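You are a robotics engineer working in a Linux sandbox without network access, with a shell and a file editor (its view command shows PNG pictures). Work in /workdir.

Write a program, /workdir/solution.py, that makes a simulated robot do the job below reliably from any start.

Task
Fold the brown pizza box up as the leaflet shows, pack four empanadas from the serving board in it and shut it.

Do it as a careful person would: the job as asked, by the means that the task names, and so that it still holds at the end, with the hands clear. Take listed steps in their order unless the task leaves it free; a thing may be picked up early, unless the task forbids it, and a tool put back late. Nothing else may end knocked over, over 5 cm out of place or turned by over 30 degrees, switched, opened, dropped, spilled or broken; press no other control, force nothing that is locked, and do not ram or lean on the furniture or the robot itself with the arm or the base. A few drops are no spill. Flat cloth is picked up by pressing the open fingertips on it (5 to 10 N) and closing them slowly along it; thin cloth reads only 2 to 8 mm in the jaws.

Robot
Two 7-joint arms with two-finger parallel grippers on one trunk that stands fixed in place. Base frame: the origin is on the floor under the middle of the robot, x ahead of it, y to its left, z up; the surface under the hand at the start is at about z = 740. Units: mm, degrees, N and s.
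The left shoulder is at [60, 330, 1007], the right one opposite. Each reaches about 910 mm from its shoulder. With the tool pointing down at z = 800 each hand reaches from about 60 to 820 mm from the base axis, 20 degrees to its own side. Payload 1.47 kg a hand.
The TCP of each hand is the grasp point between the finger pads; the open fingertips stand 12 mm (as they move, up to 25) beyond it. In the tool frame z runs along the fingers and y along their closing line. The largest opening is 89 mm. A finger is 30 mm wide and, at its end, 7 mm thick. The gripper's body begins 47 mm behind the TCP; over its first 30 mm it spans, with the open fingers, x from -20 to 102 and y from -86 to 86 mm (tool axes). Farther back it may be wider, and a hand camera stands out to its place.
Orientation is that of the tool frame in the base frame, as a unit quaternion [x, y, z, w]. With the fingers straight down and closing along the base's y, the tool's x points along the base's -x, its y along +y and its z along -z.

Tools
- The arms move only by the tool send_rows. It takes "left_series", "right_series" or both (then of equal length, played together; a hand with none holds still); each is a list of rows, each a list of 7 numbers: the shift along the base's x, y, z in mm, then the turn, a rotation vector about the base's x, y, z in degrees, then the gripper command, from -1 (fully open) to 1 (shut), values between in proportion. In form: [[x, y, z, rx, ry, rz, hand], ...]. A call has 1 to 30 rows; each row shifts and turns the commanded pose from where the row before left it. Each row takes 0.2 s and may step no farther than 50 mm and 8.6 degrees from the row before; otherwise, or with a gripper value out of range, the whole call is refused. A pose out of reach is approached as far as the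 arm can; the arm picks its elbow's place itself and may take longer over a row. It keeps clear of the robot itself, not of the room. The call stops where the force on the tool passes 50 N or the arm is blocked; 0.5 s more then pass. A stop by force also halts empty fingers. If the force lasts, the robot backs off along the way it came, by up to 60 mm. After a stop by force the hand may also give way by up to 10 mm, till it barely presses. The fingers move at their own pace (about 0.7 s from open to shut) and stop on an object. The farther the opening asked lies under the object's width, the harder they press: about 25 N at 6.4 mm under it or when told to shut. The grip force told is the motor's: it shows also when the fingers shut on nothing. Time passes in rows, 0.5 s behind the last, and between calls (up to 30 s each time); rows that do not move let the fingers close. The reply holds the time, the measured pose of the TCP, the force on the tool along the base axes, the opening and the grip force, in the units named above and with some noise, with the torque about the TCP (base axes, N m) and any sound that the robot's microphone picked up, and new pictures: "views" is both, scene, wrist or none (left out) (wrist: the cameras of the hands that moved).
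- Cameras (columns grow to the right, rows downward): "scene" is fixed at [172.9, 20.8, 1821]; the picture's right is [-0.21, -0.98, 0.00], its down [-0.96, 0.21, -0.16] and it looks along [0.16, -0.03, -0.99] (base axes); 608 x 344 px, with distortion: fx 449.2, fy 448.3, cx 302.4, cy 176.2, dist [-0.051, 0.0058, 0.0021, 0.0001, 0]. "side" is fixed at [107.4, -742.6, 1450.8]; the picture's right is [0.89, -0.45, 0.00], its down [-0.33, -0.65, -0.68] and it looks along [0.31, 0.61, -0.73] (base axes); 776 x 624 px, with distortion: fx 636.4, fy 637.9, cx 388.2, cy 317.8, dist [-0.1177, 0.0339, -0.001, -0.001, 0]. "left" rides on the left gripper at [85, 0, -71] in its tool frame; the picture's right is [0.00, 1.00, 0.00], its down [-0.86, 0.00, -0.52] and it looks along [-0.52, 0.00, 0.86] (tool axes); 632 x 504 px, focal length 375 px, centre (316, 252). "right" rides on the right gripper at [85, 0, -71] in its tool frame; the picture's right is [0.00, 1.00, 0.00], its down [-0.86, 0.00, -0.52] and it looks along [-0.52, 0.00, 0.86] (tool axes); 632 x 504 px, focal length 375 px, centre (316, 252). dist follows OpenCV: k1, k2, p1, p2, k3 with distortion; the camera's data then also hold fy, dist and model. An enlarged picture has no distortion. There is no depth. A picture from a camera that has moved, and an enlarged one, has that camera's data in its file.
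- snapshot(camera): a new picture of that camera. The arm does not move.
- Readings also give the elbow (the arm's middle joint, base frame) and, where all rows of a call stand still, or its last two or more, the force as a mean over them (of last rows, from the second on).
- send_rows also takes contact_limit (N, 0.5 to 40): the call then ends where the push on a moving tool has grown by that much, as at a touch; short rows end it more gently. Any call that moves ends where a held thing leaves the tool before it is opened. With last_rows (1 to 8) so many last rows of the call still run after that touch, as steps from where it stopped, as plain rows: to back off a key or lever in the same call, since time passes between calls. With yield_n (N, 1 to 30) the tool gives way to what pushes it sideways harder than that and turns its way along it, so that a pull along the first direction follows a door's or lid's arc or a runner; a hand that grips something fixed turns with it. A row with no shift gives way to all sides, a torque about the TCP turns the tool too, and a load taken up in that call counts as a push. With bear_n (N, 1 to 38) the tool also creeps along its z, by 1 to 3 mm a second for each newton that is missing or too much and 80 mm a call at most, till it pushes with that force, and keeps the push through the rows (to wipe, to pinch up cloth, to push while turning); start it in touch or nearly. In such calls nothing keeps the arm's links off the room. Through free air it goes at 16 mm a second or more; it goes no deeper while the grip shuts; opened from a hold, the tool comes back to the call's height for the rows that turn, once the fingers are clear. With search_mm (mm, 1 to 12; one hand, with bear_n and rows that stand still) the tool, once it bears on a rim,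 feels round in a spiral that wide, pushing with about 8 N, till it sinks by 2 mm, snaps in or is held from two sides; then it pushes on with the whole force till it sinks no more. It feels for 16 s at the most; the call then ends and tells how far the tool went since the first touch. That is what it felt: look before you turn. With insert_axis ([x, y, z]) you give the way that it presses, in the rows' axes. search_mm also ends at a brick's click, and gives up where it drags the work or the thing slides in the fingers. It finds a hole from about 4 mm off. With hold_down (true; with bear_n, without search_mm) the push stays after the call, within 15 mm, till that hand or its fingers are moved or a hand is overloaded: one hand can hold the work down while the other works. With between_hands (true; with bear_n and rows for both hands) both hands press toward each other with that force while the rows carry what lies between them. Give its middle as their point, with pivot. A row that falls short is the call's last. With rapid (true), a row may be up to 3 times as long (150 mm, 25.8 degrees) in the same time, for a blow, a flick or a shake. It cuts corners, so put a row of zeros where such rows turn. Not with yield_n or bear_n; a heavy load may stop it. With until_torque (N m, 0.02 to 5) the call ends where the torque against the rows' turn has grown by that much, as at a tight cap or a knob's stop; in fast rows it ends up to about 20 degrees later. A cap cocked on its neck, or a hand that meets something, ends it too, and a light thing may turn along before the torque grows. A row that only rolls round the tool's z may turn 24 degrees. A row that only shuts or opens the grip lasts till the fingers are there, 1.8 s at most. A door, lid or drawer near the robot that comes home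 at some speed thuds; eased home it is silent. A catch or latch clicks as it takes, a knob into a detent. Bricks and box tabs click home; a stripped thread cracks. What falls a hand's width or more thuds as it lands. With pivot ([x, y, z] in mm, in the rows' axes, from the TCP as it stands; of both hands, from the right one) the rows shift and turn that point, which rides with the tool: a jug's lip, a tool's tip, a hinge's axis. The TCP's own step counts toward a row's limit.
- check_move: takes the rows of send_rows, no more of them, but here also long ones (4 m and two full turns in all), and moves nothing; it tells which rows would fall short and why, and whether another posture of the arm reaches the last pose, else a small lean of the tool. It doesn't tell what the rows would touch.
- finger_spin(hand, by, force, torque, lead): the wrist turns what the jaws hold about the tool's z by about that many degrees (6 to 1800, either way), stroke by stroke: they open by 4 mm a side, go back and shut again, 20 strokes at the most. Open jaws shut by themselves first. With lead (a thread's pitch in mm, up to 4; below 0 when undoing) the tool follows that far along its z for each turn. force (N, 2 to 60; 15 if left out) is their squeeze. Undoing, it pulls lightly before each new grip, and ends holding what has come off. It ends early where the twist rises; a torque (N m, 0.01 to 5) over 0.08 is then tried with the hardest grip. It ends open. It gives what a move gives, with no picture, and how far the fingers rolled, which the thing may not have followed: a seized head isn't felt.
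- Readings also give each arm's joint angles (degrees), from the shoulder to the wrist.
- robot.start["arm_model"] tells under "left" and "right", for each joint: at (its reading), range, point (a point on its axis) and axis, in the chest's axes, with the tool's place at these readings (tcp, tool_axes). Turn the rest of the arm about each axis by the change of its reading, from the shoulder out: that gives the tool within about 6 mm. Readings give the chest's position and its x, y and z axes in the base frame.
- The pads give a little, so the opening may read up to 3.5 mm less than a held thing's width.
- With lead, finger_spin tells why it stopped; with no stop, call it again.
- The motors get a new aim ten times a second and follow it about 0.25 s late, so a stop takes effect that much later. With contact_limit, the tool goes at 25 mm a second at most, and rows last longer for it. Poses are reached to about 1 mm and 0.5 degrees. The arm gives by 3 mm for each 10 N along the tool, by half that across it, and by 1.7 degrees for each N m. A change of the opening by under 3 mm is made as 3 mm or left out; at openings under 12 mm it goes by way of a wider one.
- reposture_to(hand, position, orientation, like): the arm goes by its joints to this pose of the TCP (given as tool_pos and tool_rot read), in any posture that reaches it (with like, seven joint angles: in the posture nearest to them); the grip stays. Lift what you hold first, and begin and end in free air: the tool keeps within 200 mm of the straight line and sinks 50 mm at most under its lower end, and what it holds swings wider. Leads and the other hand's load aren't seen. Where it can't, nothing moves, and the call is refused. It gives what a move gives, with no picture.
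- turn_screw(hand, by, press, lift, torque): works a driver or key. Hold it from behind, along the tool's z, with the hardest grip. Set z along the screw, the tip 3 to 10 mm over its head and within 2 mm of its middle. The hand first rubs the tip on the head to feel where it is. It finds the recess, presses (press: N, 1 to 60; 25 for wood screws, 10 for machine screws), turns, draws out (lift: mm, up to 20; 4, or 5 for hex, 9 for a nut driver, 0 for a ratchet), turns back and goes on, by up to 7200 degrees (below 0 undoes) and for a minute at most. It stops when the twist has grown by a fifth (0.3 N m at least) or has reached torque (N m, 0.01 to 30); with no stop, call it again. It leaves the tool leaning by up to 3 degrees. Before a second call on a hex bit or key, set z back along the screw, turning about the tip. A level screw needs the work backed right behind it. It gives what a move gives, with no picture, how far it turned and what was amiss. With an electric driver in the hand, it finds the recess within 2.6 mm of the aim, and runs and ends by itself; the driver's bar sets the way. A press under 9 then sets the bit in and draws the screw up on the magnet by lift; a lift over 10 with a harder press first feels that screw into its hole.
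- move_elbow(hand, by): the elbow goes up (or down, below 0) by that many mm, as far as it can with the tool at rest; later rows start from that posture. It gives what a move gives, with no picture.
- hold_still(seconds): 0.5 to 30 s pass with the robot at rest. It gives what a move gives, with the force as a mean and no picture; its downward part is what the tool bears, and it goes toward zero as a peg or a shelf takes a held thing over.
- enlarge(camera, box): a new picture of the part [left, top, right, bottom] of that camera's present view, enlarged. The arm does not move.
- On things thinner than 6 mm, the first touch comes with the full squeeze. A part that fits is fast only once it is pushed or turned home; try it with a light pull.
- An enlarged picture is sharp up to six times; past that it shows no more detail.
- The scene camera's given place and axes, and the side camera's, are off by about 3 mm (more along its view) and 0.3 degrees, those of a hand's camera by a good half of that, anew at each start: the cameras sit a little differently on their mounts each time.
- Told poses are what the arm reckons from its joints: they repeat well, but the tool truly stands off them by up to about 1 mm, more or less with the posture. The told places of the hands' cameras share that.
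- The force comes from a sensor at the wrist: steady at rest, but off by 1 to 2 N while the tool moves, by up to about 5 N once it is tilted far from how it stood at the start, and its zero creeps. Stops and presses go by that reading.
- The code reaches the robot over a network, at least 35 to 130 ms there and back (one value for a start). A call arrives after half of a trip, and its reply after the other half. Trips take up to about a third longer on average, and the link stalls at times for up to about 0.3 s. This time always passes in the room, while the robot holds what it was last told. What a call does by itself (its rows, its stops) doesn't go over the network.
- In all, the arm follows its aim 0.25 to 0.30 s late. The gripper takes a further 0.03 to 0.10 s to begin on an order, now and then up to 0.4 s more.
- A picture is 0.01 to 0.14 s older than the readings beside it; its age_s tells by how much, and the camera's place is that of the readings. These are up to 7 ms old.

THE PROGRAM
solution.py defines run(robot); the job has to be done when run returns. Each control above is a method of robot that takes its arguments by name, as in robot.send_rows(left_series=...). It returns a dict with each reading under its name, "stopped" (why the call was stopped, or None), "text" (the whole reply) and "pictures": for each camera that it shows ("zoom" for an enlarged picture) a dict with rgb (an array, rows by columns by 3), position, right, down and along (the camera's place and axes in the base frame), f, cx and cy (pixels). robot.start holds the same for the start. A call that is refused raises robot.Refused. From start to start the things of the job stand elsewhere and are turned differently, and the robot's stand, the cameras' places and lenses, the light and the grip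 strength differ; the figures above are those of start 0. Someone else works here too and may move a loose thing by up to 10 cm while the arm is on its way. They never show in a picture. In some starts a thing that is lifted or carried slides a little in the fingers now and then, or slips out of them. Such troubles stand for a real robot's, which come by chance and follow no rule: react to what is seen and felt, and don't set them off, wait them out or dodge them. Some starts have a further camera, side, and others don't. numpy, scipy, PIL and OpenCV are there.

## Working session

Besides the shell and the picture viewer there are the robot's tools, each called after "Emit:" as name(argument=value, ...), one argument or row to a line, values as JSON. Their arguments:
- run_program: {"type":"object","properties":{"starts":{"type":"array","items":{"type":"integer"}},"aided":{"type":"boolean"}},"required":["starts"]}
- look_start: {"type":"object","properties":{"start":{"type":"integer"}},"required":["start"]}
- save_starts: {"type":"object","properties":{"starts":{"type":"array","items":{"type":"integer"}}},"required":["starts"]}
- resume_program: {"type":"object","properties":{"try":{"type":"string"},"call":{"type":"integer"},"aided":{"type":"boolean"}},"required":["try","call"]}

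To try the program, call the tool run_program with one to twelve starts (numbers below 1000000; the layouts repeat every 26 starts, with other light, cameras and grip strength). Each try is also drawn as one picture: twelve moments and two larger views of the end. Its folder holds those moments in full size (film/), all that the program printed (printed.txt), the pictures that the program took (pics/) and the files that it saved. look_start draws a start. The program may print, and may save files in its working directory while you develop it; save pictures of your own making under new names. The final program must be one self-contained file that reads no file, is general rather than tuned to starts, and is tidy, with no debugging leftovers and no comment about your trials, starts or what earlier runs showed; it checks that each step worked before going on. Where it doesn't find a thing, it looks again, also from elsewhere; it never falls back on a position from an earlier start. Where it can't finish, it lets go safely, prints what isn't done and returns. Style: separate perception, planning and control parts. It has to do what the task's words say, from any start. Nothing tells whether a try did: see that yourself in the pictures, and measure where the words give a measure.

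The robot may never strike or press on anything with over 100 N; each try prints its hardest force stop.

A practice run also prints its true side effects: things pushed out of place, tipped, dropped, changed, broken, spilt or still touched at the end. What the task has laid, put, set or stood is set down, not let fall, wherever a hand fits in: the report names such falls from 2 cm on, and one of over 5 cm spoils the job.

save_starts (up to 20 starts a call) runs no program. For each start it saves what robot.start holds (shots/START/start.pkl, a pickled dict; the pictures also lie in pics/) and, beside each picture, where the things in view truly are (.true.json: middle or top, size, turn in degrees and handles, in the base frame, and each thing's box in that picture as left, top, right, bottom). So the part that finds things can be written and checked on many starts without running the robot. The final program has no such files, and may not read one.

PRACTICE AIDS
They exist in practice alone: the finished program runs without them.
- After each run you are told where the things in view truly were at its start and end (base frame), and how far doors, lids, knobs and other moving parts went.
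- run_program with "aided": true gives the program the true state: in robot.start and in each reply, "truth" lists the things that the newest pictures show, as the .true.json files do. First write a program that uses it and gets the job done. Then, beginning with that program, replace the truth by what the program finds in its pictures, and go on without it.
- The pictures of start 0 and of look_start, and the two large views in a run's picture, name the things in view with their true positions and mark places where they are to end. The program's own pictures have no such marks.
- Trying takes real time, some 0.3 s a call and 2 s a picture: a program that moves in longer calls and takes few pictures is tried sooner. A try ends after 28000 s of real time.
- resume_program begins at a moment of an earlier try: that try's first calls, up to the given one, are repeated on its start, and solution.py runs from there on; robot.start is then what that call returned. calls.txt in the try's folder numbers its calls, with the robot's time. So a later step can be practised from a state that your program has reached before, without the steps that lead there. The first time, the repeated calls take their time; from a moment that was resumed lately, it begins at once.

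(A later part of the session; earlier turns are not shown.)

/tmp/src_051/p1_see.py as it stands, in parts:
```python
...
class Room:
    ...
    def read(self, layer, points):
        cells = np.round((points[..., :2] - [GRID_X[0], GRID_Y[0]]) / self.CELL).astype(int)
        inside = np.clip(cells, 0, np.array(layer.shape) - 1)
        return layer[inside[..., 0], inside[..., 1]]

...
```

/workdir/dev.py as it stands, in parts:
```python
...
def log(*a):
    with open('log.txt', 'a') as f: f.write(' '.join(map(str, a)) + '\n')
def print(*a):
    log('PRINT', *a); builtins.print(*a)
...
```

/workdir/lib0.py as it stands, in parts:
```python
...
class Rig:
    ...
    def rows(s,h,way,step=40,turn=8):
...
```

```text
truly, at the start (base frame, mm): brown pizza box middle [439.0, -190.0, 741.0], turned 148.0 degrees; empanada middle [488.0, 142.0, 766.0], turned -146.0 degrees; brown pizza box inside top [438.0, -192.0, 743.0], turned 148.0 degrees; empanada middle [439.0, 200.0, 766.0], turned -141.0 degrees; empanada middle [400.0, 266.0, 766.0], turned -148.0 degrees; empanada middle [348.0, 322.0, 766.0], turned -139.0 degrees; serving board middle [418.0, 234.0, 746.0], turned -143.0 degrees; brown pizza box front wall middle [495.0, -100.0, 741.0], turned to -0.0 degrees (shut 90.0, open 0.0); brown pizza box wall top middle [509.0, -77.0, 741.0], turned to -0.0 degrees (shut 90.0, open 0.0); brown pizza box back wall middle [384.0, -280.0, 741.0], turned to -0.0 degrees (shut 90.0, open 0.0); brown pizza box right side middle [315.0, -114.0, 741.0], turned to 0.0 degrees (shut 90.0, open 0.0); brown pizza box inner wall middle [523.0, -54.0, 741.0], turned to -0.0 degrees (shut 90.0, open 0.0); brown pizza box right front ear middle [372.0, -22.0, 741.0],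 turned to -0.0 degrees (shut 90.0, open 0.0); brown pizza box left side middle [563.0, -266.0, 741.0], turned to 0.0 degrees (shut 90.0, open 0.0); brown pizza box right back ear middle [260.0, -204.0, 741.0], turned to 0.0 degrees (shut 90.0, open 0.0); brown pizza box left front ear middle [619.0, -175.0, 741.0], turned to -0.0 degrees (shut 90.0, open 0.0)
truly, at the end (base frame, mm): brown pizza box middle [390.0, -195.0, 741.0], turned -172.0 degrees; empanada middle [606.0, -14.0, 754.0], turned -135.0 degrees; brown pizza box inside top [391.0, -197.0, 743.0], turned -172.0 degrees; empanada middle [439.0, 200.0, 766.0], turned -141.0 degrees; empanada middle [400.0, 266.0, 766.0], turned -148.0 degrees; empanada middle [348.0, 322.0, 766.0], turned -139.0 degrees; leaflet middle [767.0, -112.0, 873.0], turned -78.0 degrees; brown pizza box lid flap middle [423.0, -431.0, 885.0], turned to 49.7 degrees (shut 90.0, open 0.0); brown pizza box left front ear middle [471.0, -105.0, 766.0], turned to 89.6 degrees (shut 90.0, open 0.0); brown pizza box left side middle [511.0, -178.0, 766.0], turned to 90.0 degrees (shut 90.0, open 0.0); brown pizza box wall top middle [380.0, -117.0, 790.0], turned to 82.3 degrees (shut 90.0, open 0.0); brown pizza box lid middle [415.0, -375.0, 814.0], turned to 16.1 degrees (shut 90.0, open 0.0); brown pizza box left lid wing middle [530.0, -349.0, 830.0], turned to 89.5 degrees (shut 90.0, open 0.0); brown pizza box right lid wing middle [298.0, -381.0, 830.0], turned to 89.3 degrees (shut 90.0, open 0.0); brown pizza box front wall middle [379.0, -114.0, 766.0], turned to 89.4 degrees (shut 90.0, open 0.0); brown pizza box inner wall middle [380.0, -121.0, 767.0], turned to 96.8 degrees (shut 90.0, open 0.0)
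truly, parts that move: brown pizza box front wall turns from 90 (shut) to 0 (open) degrees: -0 at the start, -0 to 90.6 on the way, 89.4 at the end; brown pizza box wall top turns from 90 (shut) to 0 (open) degrees: -0 at the start, -1.6 to 97.7 on the way, 82.3 at the end; brown pizza box back wall turns from 90 (shut) to 0 (open) degrees: -0 at the start, -0 to 84.7 on the way, 26 at the end; brown pizza box right side turns from 90 (shut) to 0 (open) degrees: 0 at the start, 0 to 161.6 on the way, 88.8 at the end; brown pizza box inner wall turns from 90 (shut) to 0 (open) degrees: -0 at the start, -1.2 to 109.1 on the way, 96.8 at the end; brown pizza box right front ear turns from 90 (shut) to 0 (open) degrees: -0 at the start, -78.9 to 168.5 on the way, 89.6 at the end; brown pizza box left side turns from 90 (shut) to 0 (open) degrees: 0 at the start, 0 to 161.3 on the way, 90 at the end; brown pizza box right back ear turns from 90 (shut) to 0 (open) degrees: 0 at the start, -78.9 to 163 on the way, 83 at the end
Trouble with packing empanada 1: the empanada was hemmed in
Trouble with packing empanada 1: the empanada was hemmed in
Trouble with packing empanada 1: the empanada was hemmed in
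Trouble with packing empanada 1: the empanada was hemmed in
Trouble with packing empanada 1: the empanada was hemmed in
Trouble with packing empanada 1: the empanada was hemmed in
Not done: packing empanada 1; packing empanada 2; packing empanada 3; packing empanada 4; shutting the box

start 76: the program ran to its end; ended at 871 s after 481 calls; force stops 0; side effects: none; picture: runs/051_start76/film.png
truly, at the start (base frame, mm): brown pizza box middle [564.0, -193.0, 741.0], turned 156.0 degrees; empanada middle [513.0, 140.0, 766.0], turned -64.0 degrees; brown pizza box inside top [564.0, -195.0, 743.0], turned 156.0 degrees; empanada middle [580.0, 177.0, 766.0], turned -73.0 degrees; empanada middle [653.0, 199.0, 766.0], turned -66.0 degrees; empanada middle [722.0, 232.0, 766.0], turned -71.0 degrees; brown pizza box right back ear middle [389.0, -230.0, 741.0], turned to 0.0 degrees (shut 90.0, open 0.0); brown pizza box right side middle [431.0, -134.0, 741.0], turned to 0.0 degrees (shut 90.0, open 0.0); brown pizza box back wall middle [521.0, -290.0, 741.0], turned to -0.0 degrees (shut 90.0, open 0.0); brown pizza box right lid wing middle [355.0, -330.0, 741.0], turned to 0.0 degrees (shut 90.0, open 0.0); brown pizza box right front ear middle [475.0, -36.0, 741.0], turned to -0.0 degrees (shut 90.0, open 0.0); brown pizza box lid middle [480.0, -382.0, 741.0], turned to -0.0 degrees (shut 90.0, open 0.0); brown pizza box front wall middle [607.0, -97.0, 741.0], turned to -0.0 degrees (shut 90.0, open 0.0); brown pizza box wall top middle [618.0, -72.0, 741.0], turned to -0.0 degrees (shut 90.0, open 0.0); red rack hub middle [560.0, 780.0, 754.0], turned -90.0 degrees; brown pizza box inner wall middle [629.0, -47.0, 741.0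], turned to -0.0 degrees (shut 90.0, open 0.0)
truly, at the end (base frame, mm): brown pizza box middle [519.0, -71.0, 741.0], turned 180.0 degrees; empanada middle [572.0, -47.0, 757.0], turned 1.0 degrees; brown pizza box inside top [519.0, -73.0, 743.0], turned 180.0 degrees; empanada middle [467.0, -47.0, 757.0], turned -1.0 degrees; empanada middle [575.0, -109.0, 757.0], turned 0.0 degrees; empanada middle [466.0, -110.0, 757.0], turned 0.0 degrees; brown pizza box wall top middle [520.0, 7.0, 790.0], turned to 83.0 degrees (shut 90.0, open 0.0); brown pizza box front wall middle [520.0, 11.0, 766.0], turned to 89.4 degrees (shut 90.0, open 0.0); brown pizza box lid flap middle [520.0, -1.0, 769.0], turned to 87.7 degrees (shut 90.0, open 0.0)
truly, parts that move: brown pizza box right back ear turns from 90 (shut) to 0 (open) degrees: 0 at the start, -78 to 162.4 on the way, 89.4 at the end; brown pizza box right side turns from 90 (shut) to 0 (open) degrees: 0 at the start, 0 to 161 on the way, 89.2 at the end; brown pizza box back wall turns from 90 (shut) to 0 (open) degrees: -0 at the start, -0.1 to 90.5 on the way, 88.2 at the end; brown pizza box right lid wing turns from 90 (shut) to 0 (open) degrees: 0 at the start, -0.2 to 172 on the way, 88.9 at the end; brown pizza box right front ear turns from 90 (shut) to 0 (open) degrees: -0 at the start, -78 to 168.1 on the way, 89.6 at the end; brown pizza box lid turns from 90 (shut) to 0 (open) degrees: -0 at the start, -0.4 to 92.1 on the way, 92.1 at the end; brown pizza box front wall turns from 90 (shut) to 0 (open) degrees: -0 at the start, -0 to 90.8 on the way, 89.4 at the end; brown pizza box wall top turns from 90 (shut) to 0 (open) degrees: -0 at the start, -0.1 to 97.9 on the way, 83 at the end
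Trouble with packing empanada 3: the empanada has slipped out
The box is packed and shut.

start 77: the program ran to its end; ended at 522 s after 275 calls; force stops 0; side effects: none; picture: runs/051_start77/film.png
truly, at the start (base frame, mm): brown pizza box middle [389.0, -224.0, 741.0], turned -167.0 degrees; empanada middle [457.0, 98.0, 766.0], turned -169.0 degrees; brown pizza box inside top [390.0, -225.0, 743.0], turned -167.0 degrees; empanada middle [452.0, 175.0, 766.0], turned -176.0 degrees; empanada middle [432.0, 248.0, 766.0], turned -167.0 degrees; empanada middle [474.0, 24.0, 766.0], turned -174.0 degrees; serving board middle [453.0, 139.0, 746.0], turned -171.0 degrees; brown pizza box front wall middle [365.0, -121.0, 741.0], turned to -0.0 degrees (shut 90.0, open 0.0); brown pizza box back wall middle [414.0, -327.0, 741.0], turned to -0.0 degrees (shut 90.0, open 0.0); brown pizza box left side middle [531.0, -190.0, 741.0], turned to 0.0 degrees (shut 90.0, open 0.0); brown pizza box inner wall middle [353.0, -68.0, 741.0], turned to -0.0 degrees (shut 90.0, open 0.0); brown pizza box wall top middle [359.0, -94.0, 741.0], turned to -0.0 degrees (shut 90.0, open 0.0); brown pizza box left front ear middle [506.0, -86.0, 741.0], turned to -0.0 degrees (shut 90.0, open 0.0); brown pizza box left back ear middle [555.0, -293.0, 741.0], turned to 0.0 degrees (shut 90.0, open 0.0); brown pizza box right side middle [248.0, -257.0, 741.0], turned to 0.0 degrees (shut 90.0, open 0.0); leaflet middle [693.0, -219.0, 873.0], turned -82.0 degrees
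truly, at the end (base frame, mm): brown pizza box middle [317.0, -222.0, 742.0], turned -180.0 degrees; empanada middle [457.0, 98.0, 766.0], turned -169.0 degrees; brown pizza box inside top [317.0, -224.0, 743.0], turned -180.0 degrees; empanada middle [452.0, 175.0, 766.0], turned -176.0 degrees; empanada middle [432.0, 248.0, 766.0], turned -167.0 degrees; empanada middle [474.0, 24.0, 766.0], turned -174.0 degrees; brown pizza box right back ear middle [220.0, -302.0, 769.0], turned to 85.9 degrees (shut 90.0, open 0.0); brown pizza box left back ear middle [415.0, -303.0, 769.0], turned to 84.3 degrees (shut 90.0, open 0.0); brown pizza box back wall middle [318.0, -328.0, 742.0], turned to 0.0 degrees (shut 90.0, open 0.0); brown pizza box right side middle [193.0, -222.0, 765.0], turned to 83.1 degrees (shut 90.0, open 0.0); brown pizza box left side middle [442.0, -222.0, 765.0], turned to 82.7 degrees (shut 90.0, open 0.0); brown pizza box lid middle [318.0, -428.0, 742.0], turned to -0.0 degrees (shut 90.0, open 0.0); brown pizza box right front ear middle [174.0, -121.0, 763.0], turned to -39.0 degrees (shut 90.0, open 0.0); brown pizza box right lid wing middle [182.0, -432.0, 742.0], turned to 0.1 degrees (shut 90.0, open 0.0); brown pizza box left lid wing middle [453.0, -431.0, 742.0], turned to 0.1 degrees (shut 90.0, open 0.0); brown pizza box front wall middle [317.0, -116.0, 742.0], turned to 0.0 degrees (shut 90.0, open 0.0)
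truly, parts that move: brown pizza box front wall turns from 90 (shut) to 0 (open) degrees: -0 at the start, -0 to -0 on the way, 0 at the end; brown pizza box back wall turns from 90 (shut) to 0 (open) degrees: -0 at the start, -0 to -0 on the way, 0 at the end; brown pizza box left side turns from 90 (shut) to 0 (open) degrees: 0 at the start, 0 to 161.6 on the way, 82.7 at the end; brown pizza box inner wall turns from 90 (shut) to 0 (open) degrees: -0 at the start, -0 to 0.1 on the way, 0 at the end; brown pizza box wall top turns from 90 (shut) to 0 (open) degrees: -0 at the start, -0.1 to -0 on the way, -0 at the end; brown pizza box left front ear turns from 90 (shut) to 0 (open) degrees: -0 at the start, -78.9 to -0 on the way, -30.9 at the end; brown pizza box left back ear turns from 90 (shut) to 0 (open) degrees: 0 at the start, -78.9 to 163.5 on the way, 84.3 at the end; brown pizza box right side turns from 90 (shut) to 0 (open) degrees: 0 at the start, 0 to 161.8 on the way, 83.1 at the end
Trouble with folding the front ears in: a move was cut short: out of reach
Trouble drawing the left hand back: a move was cut short: out of reach
Trouble with folding the front ears in: a move was cut short: out of reach
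Trouble drawing the left hand back: a move was cut short: out of reach
Trouble with folding the front ears in: a move was cut short: stopped (left hand): the arm was blocked (arm near the other arm); the commanded pose is now the measured one
Trouble with folding the front ears in: a move was cut short: out of reach
Trouble drawing the left hand back: a move was cut short: out of reach
Trouble with folding the front ears in: a move was cut short: out of reach
Trouble drawing the left hand back: a move was cut short: out of reach
Trouble with folding the front ears in: a move was cut short: out of reach
Trouble drawing the left hand back: a move was cut short: out of reach
Not done: folding the front ears in; folding and locking the front wall; raising the back wall; folding the lid's far wing; folding the lid's near wing; folding the lid's flap; packing empanada 1; packing empanada 2; packing empanada 3; packing empanada 4; shutting the box
```

```bash
cd /workdir; cat > pk.sh <<'EOF'
#!/bin/bash
awk -v w="STEP packing empanada $2" '$0 ~ w {p=1} p' runs/$1/log.txt | grep -v -E "reposture|travel|let_go| look box" | sed -E -e 's/ t[0-9]+ send/ /' -e 's/ survey box(\([^)]*\)).*/ survey\1/' -e 's/STOP stopped in row ([0-9]+).*as was a.*/TOUCH\1/' -e 's/STOP stopped in row ([0-9]+).*held thing.*/LEFT\1/' -e 's/<[a-z_A-Z]*//g' | cut -c1-100 | head -$3
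EOF
chmod +x pk.sh; ./pk.sh 051_start65 1 42; echo; ./pk.sh 051_start52 2 30
```

```text
STEP packing empanada 1 call 310 wall 1816
311 *7 release |l [10 -41 127] F[-0 1 -0] o88.8 
  315 survey(391.6 -194.5 188.0)
318 *2 measure_empanada |l [-144 -321 73] F[-0 0 -0] o62.0 
320 *2 pick_up |l [-144 -321 49] F[-1 0 -0] o62.0 
321 *12 pick_up |l [-144 -321 19] F[-0 0 -0] o62.0 
322 t620 hold load |l [-144 -321 19] F[-0 0 -0] o62.0 z-0.50 
323 *1 grip |l [-144 -321 16] F[-0 0 -1] o46.0 
324 *1 grip |l [-144 -321 16] F[0 0 2] o38.8 g14.9 
325 *2 pick_up |l [-144 -321 25] F[-0 1 -1] o43.2 LEFT2
326 *1 pick_up |l [-144 -321 26] F[-0 0 -1] o43.2 
327 t625 hold load |l [-144 -321 26] F[-0 0 -1] o43.2 z-0.70 
328 *6 pick_up |l [-144 -321 19] F[-0 0 -0] o62.0 
329 *8 draw_aside |l [-156 -296 19] F[0 0 -0] o62.0 
330 *1 draw_aside |l [-156 -296 18] F[-0 0 -1] o62.0 
331 *6 draw_aside |l [-163 -282 18] F[-0 0 -0] o62.0 
332 *2 draw_aside |l [-162 -285 27] F[-0 0 -1] o62.0 
PRINT Trouble with packing empanada 1: the empanada was hemmed in
  338 survey(391.7 -194.5 188.0)
341 *2 measure_empanada |l [-159 -289 73] F[-0 0 -0] o62.4 
343 *2 pick_up |l [-159 -289 49] F[-0 0 -1] o62.4 
344 *12 pick_up |l [-159 -289 19] F[-0 1 -0] o62.4 
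345 t655 hold load |l [-159 -289 19] F[-0 0 -0] o62.4 z-0.50 
346 *1 grip |l [-159 -289 16] F[-0 1 -0] o45.2 
347 *1 grip |l [-159 -289 16] F[0 0 -0] o42.4 
348 *2 pick_up |l [-159 -289 26] F[-0 1 -1] o42.4 
349 t660 hold load |l [-159 -289 26] F[-0 1 -1] o42.4 z-0.60 
350 *6 pick_up |l [-159 -289 19] F[-0 0 -0] o62.4 
351 *7 draw_aside |l [-172 -264 19] F[0 0 -0] o62.4 
352 *1 draw_aside |l [-172 -264 20] F[0 0 -1] o62.4 
353 *6 draw_aside |l [-179 -250 21] F[-0 -0 1] o62.4 
354 *2 draw_aside |l [-177 -253 28] F[-0 1 -1] o62.4 
PRINT Trouble with packing empanada 1: the empanada was hemmed in
  360 survey(391.4 -194.5 188.0)
363 *2 measure_empanada |l [-176 -264 74] F[-0 1 -0] o62.4 
365 *2 pick_up |l [-176 -263 49] F[-0 1 -0] o62.4 
366 *12 pick_up |l [-176 -263 20] F[-0 1 -0] o62.4 
367 t689 hold load |l [-176 -263 20] F[-0 1 -0] o62.4 z-0.40 
368 *1 grip |l [-176 -263 17] F[-0 0 -0] o45.2 
369 *1 grip |l [-176 -263 16] F[0 0 -0] o42.4 
370 *2 pick_up |l [-176 -263 26] F[-0 0 -0] o42.4 
371 t694 hold load |l [-176 -263 26] F[-0 1 -0] o42.4 z-0.40 

STEP packing empanada 2 call 344 wall 2019
347 *2 measure_empanada |l [-35 -438 73] F[1 0 0] o62.0 
349 *2 pick_up |l [-36 -439 49] F[0 -0 0] o62.0 
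350 *12 pick_up |l [-36 -439 20] F[0 0 0] o62.0 
351 t663 hold load |l [-36 -439 20] F[0 0 0] o62.0 z0.20 
352 *1 grip |l [-35 -439 17] F[0 0 0] o46.0 
353 *1 grip |l [-35 -439 17] F[0 0 0] o40.0 
354 *2 pick_up |l [-35 -439 21] F[0 0 0] o42.4 LEFT1
355 *1 pick_up |l [-35 -438 25] F[0 0 -0] o42.4 
356 t668 hold load |l [-35 -438 25] F[0 0 -0] o42.4 z-0.10 
357 *20 carry |l [53 -24 66] F[0 0 0] o42.4 
358 t673 hold load |l [53 -24 67] F[0 0 -0] o42.4 z-0.10 
360 *3 set_down |l [54 -24 39] F[0 0 0] o42.4 
361 *9 set_down |l [54 -23 7] F[0 -0 0] o42.4 
362 *1 grip |l [54 -23 8] F[0 0 0] o54.5 
363 *6 set_down |l [54 -24 134] F[0 0 0] o54.5 
  368 survey(381.0 -199.1 188.2)
PRINT Trouble with packing empanada 2: the pictures don't show it done
  372 survey(381.0 -199.1 188.2)
375 *2 measure_empanada |l [-35 -439 73] F[0 0 0] o62.0 
377 *2 pick_up |l [-35 -439 48] F[0 0 0] o62.0 
378 *12 pick_up |l [-35 -439 18] F[0 0 0] o62.0 
379 t703 hold load |l [-35 -439 19] F[0 0 0] o62.0 z0.00 
380 *1 grip |l [-35 -439 16] F[0 0 0] o45.2 
381 *1 grip |l [-35 -439 15] F[0 0 0] o42.4 g1.2 
382 *2 pick_up |l [-35 -439 25] F[0 0 -1] o42.4 
383 t707 hold load |l [-35 -439 25] F[0 0 -1] o42.4 z-0.90 
384 *20 carry |l [53 -22 66] F[-0 1 -1] o42.4 
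385 t713 hold load |l [54 -22 66] F[0 0 -1] o42.4 z-0.80 
387 *3 set_down |l [54 -23 38] F[0 0 -1] o42.4 
```

```bash
cd /workdir && cat h_grip2.py | head -50; python3 - <<'EOF'
import glob,re
from collections import Counter
C=Counter(); rows=[]
for f in sorted(glob.glob('runs/04[89]*/log.txt')+glob.glob('runs/05*/log.txt')):
    L=open(f).read().split('\n')
    for i,l in enumerate(L[:-2]):
        if re.search(r'grip<(carry|pick_up)',l) and re.search(r'grip<(carry|pick_up)',L[i+1]):
            def og(l):
                m=re.search(r'\[(-?\d+) (-?\d+) (-?\d+)\] F\[[^]]*\] o([\d.]+)(?: g([\d.]+))?',l); return float(m[4]),float(m[5] or 0),int(m[3])
            t=[int(re.search(r' t(\d+)',x)[1]) for x in L[i-1:i+2]]
            rows.append((og(l)[:2],og(L[i+1])[:2],og(L[i+2])[:2],f.split('/')[1][-2:]))
for k in sorted(set(r[0][0] for r in rows)):
    print(k,' '.join('%s%.1f/%.1f'%('(%.1f)'%r[0][1] if r[0][1] else '',*r[1]) for r in rows if r[0][0]==k))
EOF
```

```text
def grip_test(job, last):
    rig = job.rig; job.survey(); rng = np.random.default_rng(int(last[1] * 10))
    loose = sorted(job.sort_empanadas()[1], key=lambda e: e.foot[0])
    for e, plan in zip(loose, [(45.4, 42.7)] * 3 + [last]):
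        e, az = job.measure_empanada(e)
        at = lambda h, o: tips_at(e.foot + h * W, tool_down(az), 46).opened(o)
        rig.move(left=[at(45, 62)]); rig.move(left=[at(4, 62)], step=5, contact_limit=2.5)
        out = []
        for rep in range(30):
            t = ''
            for o in plan:
                r = rig.reply = rig.robot.r.send_rows(left_series=[[0, 0, 0, 0, 0, 0, 1 - 2 * o / OPEN]])
                t += '%.1f/%.1f%s>' % (r['left_opening'], r['left_gripper_force'], 'L' if r['stopped'] else '')
            out.append(t[:-1])
            rig.sync('left'); rig.grip('left', 62)
            if r['left_opening'] < plan[1] + 0.7 and r['left_gripper_force'] < 2.5: break
            p = at(4 + rng.uniform(-1, 1), 62); p = p._replace(rotation=turned(W, rng.uniform(-3, 3)) @ p.rotation)
            rig.move(left=[p.moved(p.rotation[:, 1] * rng.uniform(-2, 2) + p.rotation[:, 0] * rng.uniform(-4, 4))])
        log('G', plan, ' '.join(out))
        rig.move(left=[at(130, 62)])
def HOOK(job):
    x, y = job.rig.robot.truth['box']['centre'][:2] if 'box' in job.rig.robot.truth else (0, 0)
    if (round(x), round(y)) == (390, -146): return grip_test(job, (45.0, 42.7))
    if (round(x), round(y)) == (370, -91): return grip_test(job, (45.4, 43.2))
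    job.run()
45.2 42.5/0.0 42.5/0.0 42.4/1.2 42.4/0.0 42.4/0.0 42.0/0.0 42.4/0.0 42.4/0.0
45.5 44.0/4.6 44.0/3.8 44.0/5.1 44.0/5.1 (1.1)44.0/4.8 44.0/4.6 (1.4)44.5/4.1 44.5/4.2 (1.8)44.4/4.5 44.4/4.3 (1.2)44.5/4.3 44.5/4.6 (1.1)44.5/3.4 44.5/3.8 (1.3)44.5/4.6 (1.1)44.5/3.9 (1.5)44.5/4.6 44.5/3.6 44.5/4.5 44.5/4.1 44.1/4.8 44.0/5.5 (1.6)44.5/5.8 (1.5)44.5/4.3 44.5/3.8 (1.7)44.5/3.8 44.4/4.3 (2.0)44.4/3.7
45.6 (1.2)44.4/4.1 (1.3)44.0/5.1 44.0/5.3 43.6/5.0 (1.2)43.9/4.4 (1.3)43.9/5.0 43.9/4.8 (1.5)44.0/5.8 (1.2)44.4/5.1
45.7 (1.6)43.9/5.5
45.9 44.4/3.1 44.0/4.6 44.4/5.0 44.4/5.0 44.4/5.2
46.0 44.5/4.3 44.5/4.0 44.5/4.1 44.5/4.2 44.0/4.9 40.0/0.0 44.5/5.5 44.5/4.8 44.5/3.8 44.7/4.0 44.7/3.8 44.8/4.5 44.4/5.3 44.4/5.7 44.9/4.1 44.9/3.5 44.9/3.3 38.8/14.9
46.1 44.5/3.8 44.7/3.9 44.7/3.7 44.8/2.7 44.8/3.4 (1.6)44.8/3.6 44.8/3.2 44.5/3.3 (1.3)44.1/5.0 (1.2)44.1/4.6 44.1/4.7 44.4/3.3 (1.2)44.3/4.6 44.3/5.0 (1.3)44.3/5.7 44.3/5.1 43.9/4.5 44.5/3.4 44.5/4.6 44.0/5.1 (1.2)44.0/4.9 44.0/4.7 44.0/5.2
46.4 44.5/4.3
50.0 (11.0)47.5/11.2
```

```bash
cd /workdir && for f in runs/04[4-8]*/log.txt; do grep -H "^G" $f | sed -e 's/runs.//' -e 's/.log.txt//' | cut -c1-620; done | tail -26
```

```text
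046_start7:G (45.8, 44.9, 44.0) 2 >46.0/0.1>46.0/0.1>44.1/2.6^44.1/2.3
046_start7:G (45.8, 44.9, 44.0) 3 >45.6/0.0>45.6/0.1>45.6/0.0^45.6/0.0
046_start7:G (45.8, 44.9, 44.0) 4 >45.6/0.3>45.6/0.5>45.6/0.6^45.6/0.3
046_start7:G (45.8, 44.9, 44.0) 5 >45.6/0.6>45.6/0.3>45.6/0.2^45.6/0.2
046_start7:G (45.8, 44.9, 44.0) 6 >45.6/0.1>45.6/0.0>45.6/0.3^45.6/0.1
046_start7:G (45.8, 44.9, 44.0) 7 >45.6/0.1>45.6/0.0>45.6/0.0^45.6/0.0
046_start7:G (45.8, 44.9, 44.0) 8 >45.6/0.5>45.6/0.4>45.6/0.2^45.6/0.1
046_start7:G (45.8, 44.9, 44.0) 9 >45.6/0.1>45.6/0.1>45.6/0.5^45.6/0.1
046_start7:G (45.8, 44.9, 44.0) 10 >45.6/0.2>45.6/0.0>45.6/0.4^45.6/0.2
046_start7:G (45.8, 44.9, 44.0) 11 >45.6/0.4>45.6/0.4>45.6/0.3^45.6/0.1
046_start7:G (45.8, 44.9, 44.0) 12 >45.6/0.3>45.6/0.1>45.6/0.1^45.6/0.3
046_start7:G (45.8, 44.9, 44.0) 13 >45.6/0.0>45.6/0.2>45.6/0.0^45.6/0.4
046_start7:G (45.8, 44.9, 44.0) 14 >45.6/0.3>45.6/0.1>45.6/0.2^45.6/0.1
046_start7:G (45.8, 44.9, 44.0) 15 >45.6/0.5>45.6/0.3>45.6/0.4^45.6/0.1
046_start7:G (45.8, 44.9, 44.0) 16 >45.6/0.1>45.6/0.4>45.6/0.2^45.6/0.1
046_start7:G (45.8, 44.9, 44.0) 17 >45.6/0.1>45.6/0.2>45.6/0.3^45.6/0.0
046_start7:G (45.8, 44.9, 44.0) 18 >45.6/1.1>45.6/0.3>45.6/0.4^45.6/0.1
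046_start7:G (45.8, 44.9, 44.0) 19 >45.6/0.3>45.6/0.3>45.6/0.6^45.6/0.0
048_start2:G (45.4, 42.7) 45.6/1.5>44.1/5.0 46.0/0.6>44.1/5.1 46.0/0.4>44.1/5.3 46.0/0.9>44.3/5.4 46.0/0.6>44.1/5.1 46.0/0.7>44.3/5.4 46.0/2.3>44.3/6.3 45.6/1.1>44.3/5.1 46.0/1.4>44.3/5.6 43.3/20.3>44.1/4.4 45.6/0.1>44.1/0.1 45.1/0.0>43.3/2.6 45.1/0.5>43.3/2.0
048_start2:G (45.4, 42.7) 46.0/1.0>44.1/4.9 46.0/0.7>44.1/4.7 46.0/0.5>44.3/5.1 46.0/0.3>44.1/5.4 46.0/1.2>44.3/5.4 46.0/0.1>44.3/4.5 45.6/0.5>44.1/5.7 46.0/0.6>44.3/5.3 44.7/13.9>44.3/4.4 46.0/0.4>39.9/18.5 45.1/0.0>42.8/1.0
048_start2:G (45.4, 42.7) 46.0/0.6>44.3/4.5 46.0/1.0>44.3/5.1 45.6/0.8>44.3/4.3 45.6/1.0>44.3/4.1 45.6/0.7>44.3/3.9 45.6/1.7>44.3/5.0 45.6/1.0>44.1/5.6 46.0/0.8>44.3/5.8 46.0/0.4>44.3/4.8 46.0/0.3>44.3/5.0 46.0/0.9>44.3/4.9 46.0/0.4>44.1/4.8 46.0/0.3>44.3/5.2 46.0/1.1>44.1/5.4 46.0/0.1>44.1/5.3 46.0/0.1>44.3/5.0 46.0/0.7>44.1/5.2 46.0/0.8>44.3/5.1 45.6/0.6>44.3/3.6 45.6/1.6>44.7/4.3 45.6/0.8>44.1/5.8 46.0/0.6>44.3/5.4 46.0/0.7>44.1/4.9 45.6/0.1L>42.8/0.3
048_start2:G (45.4, 43.2) 46.0/1.1>44.3/3.6 45.6/1.3>44.3/4.3 45.6/1.1>44.3/4.5 45.6/1.4>44.3/4.0 45.6/1.1>44.3/4.1 45.6/1.1>44.3/4.6 46.0/0.7>43.7/0.1L
048_start7:G (45.4, 42.7) 46.0/0.6>44.5/4.4 45.6/1.5>44.5/6.2 46.0/0.7>43.7/3.0 45.6/0.2>43.7/5.2 45.2/0.5>42.2/23.5 46.0/0.3>43.3/3.9 45.6/0.3>42.9/4.4 45.6/0.4>43.7/2.2 45.6/0.1>43.7/2.2 45.6/0.0>43.7/2.6 45.2/0.2>43.7/2.6 45.6/0.6>43.7/2.4 45.2/0.0>43.7/2.7 45.2/0.7>43.7/2.9 45.6/0.5>43.7/2.5 45.2/0.1>43.3/3.8 44.8/0.2>43.7/3.4 45.2/0.0>43.3/3.6 45.2/0.1>43.7/3.4 45.2/0.6>43.7/2.4 45.2/0.1>43.7/2.7 45.2/0.6>43.7/2.7 45.2/0.3>43.7/2.6 45.2/0.2>43.7/2.7 45.2/0.6>43.7/2.8 45.6/0.4>43.7/2.8 45.6/0.5>43.7/2.1 45.2/0.1>43.7/2.4 45.2/0.4>43.7/2.9 45.2/0.1>44.1/3.1
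048_start7:G (45.4, 42.7) 46.0/1.2>44.5/5.1 45.6/0.9>44.5/6.3 46.0/0.5>44.5/5.5 45.6/1.4>44.1/5.8 46.0/0.3>44.5/4.6 46.0/1.2>44.8/4.9 46.0/1.0>43.7/1.6 45.2/0.6>43.7/4.0 45.2/0.2>43.3/13.9L 46.0/0.0>41.4/17.0 44.8/0.1>42.9/1.6
048_start7:G (45.4, 42.7) 46.0/0.9>44.5/4.6 45.6/1.3>44.1/5.5 46.0/0.5>44.5/4.4 45.6/1.1>44.1/5.9 46.0/0.4>44.5/4.2 45.6/0.7>44.5/5.9 46.0/0.5>44.5/7.6 46.0/0.1>44.5/4.2 45.6/1.0>44.1/5.7 46.0/0.5>44.5/5.6 46.0/1.2>44.8/4.0 45.6/0.7>44.5/5.9 46.0/1.0>44.5/6.3 46.0/0.1>44.5/4.6 45.6/1.9>44.5/6.2 46.0/0.1>44.5/4.2 45.6/0.7>44.5/5.5 46.0/1.1>44.5/4.3 46.0/1.6>44.8/5.8 45.6/1.0>44.5/5.6 43.3/19.1>44.8/4.3 45.6/0.4>44.1/6.3 45.6/0.1>44.1/4.9 46.0/1.7>44.5/4.7 45.6/0.7>44.1/5.5 45.6/0.1>44.1/5.5 45.6/0.2>43.7/0.7L 45.2/0.4>43.3/1.4
048_start7:G (45.0, 42.7) 45.6/1.4>44.5/3.7 46.0/2.0>44.8/5.7 44.8/0.1L>43.3/2.7 44.8/0.3>43.3/2.4
```

```bash
cd /workdir && wc -l src/*.py
```

```text
  191 src/p0_head.py
  403 src/p1_see.py
  363 src/p2_plan.py
  167 src/p3_ctrl.py
  647 src/p4_job.py
 1771 total
```

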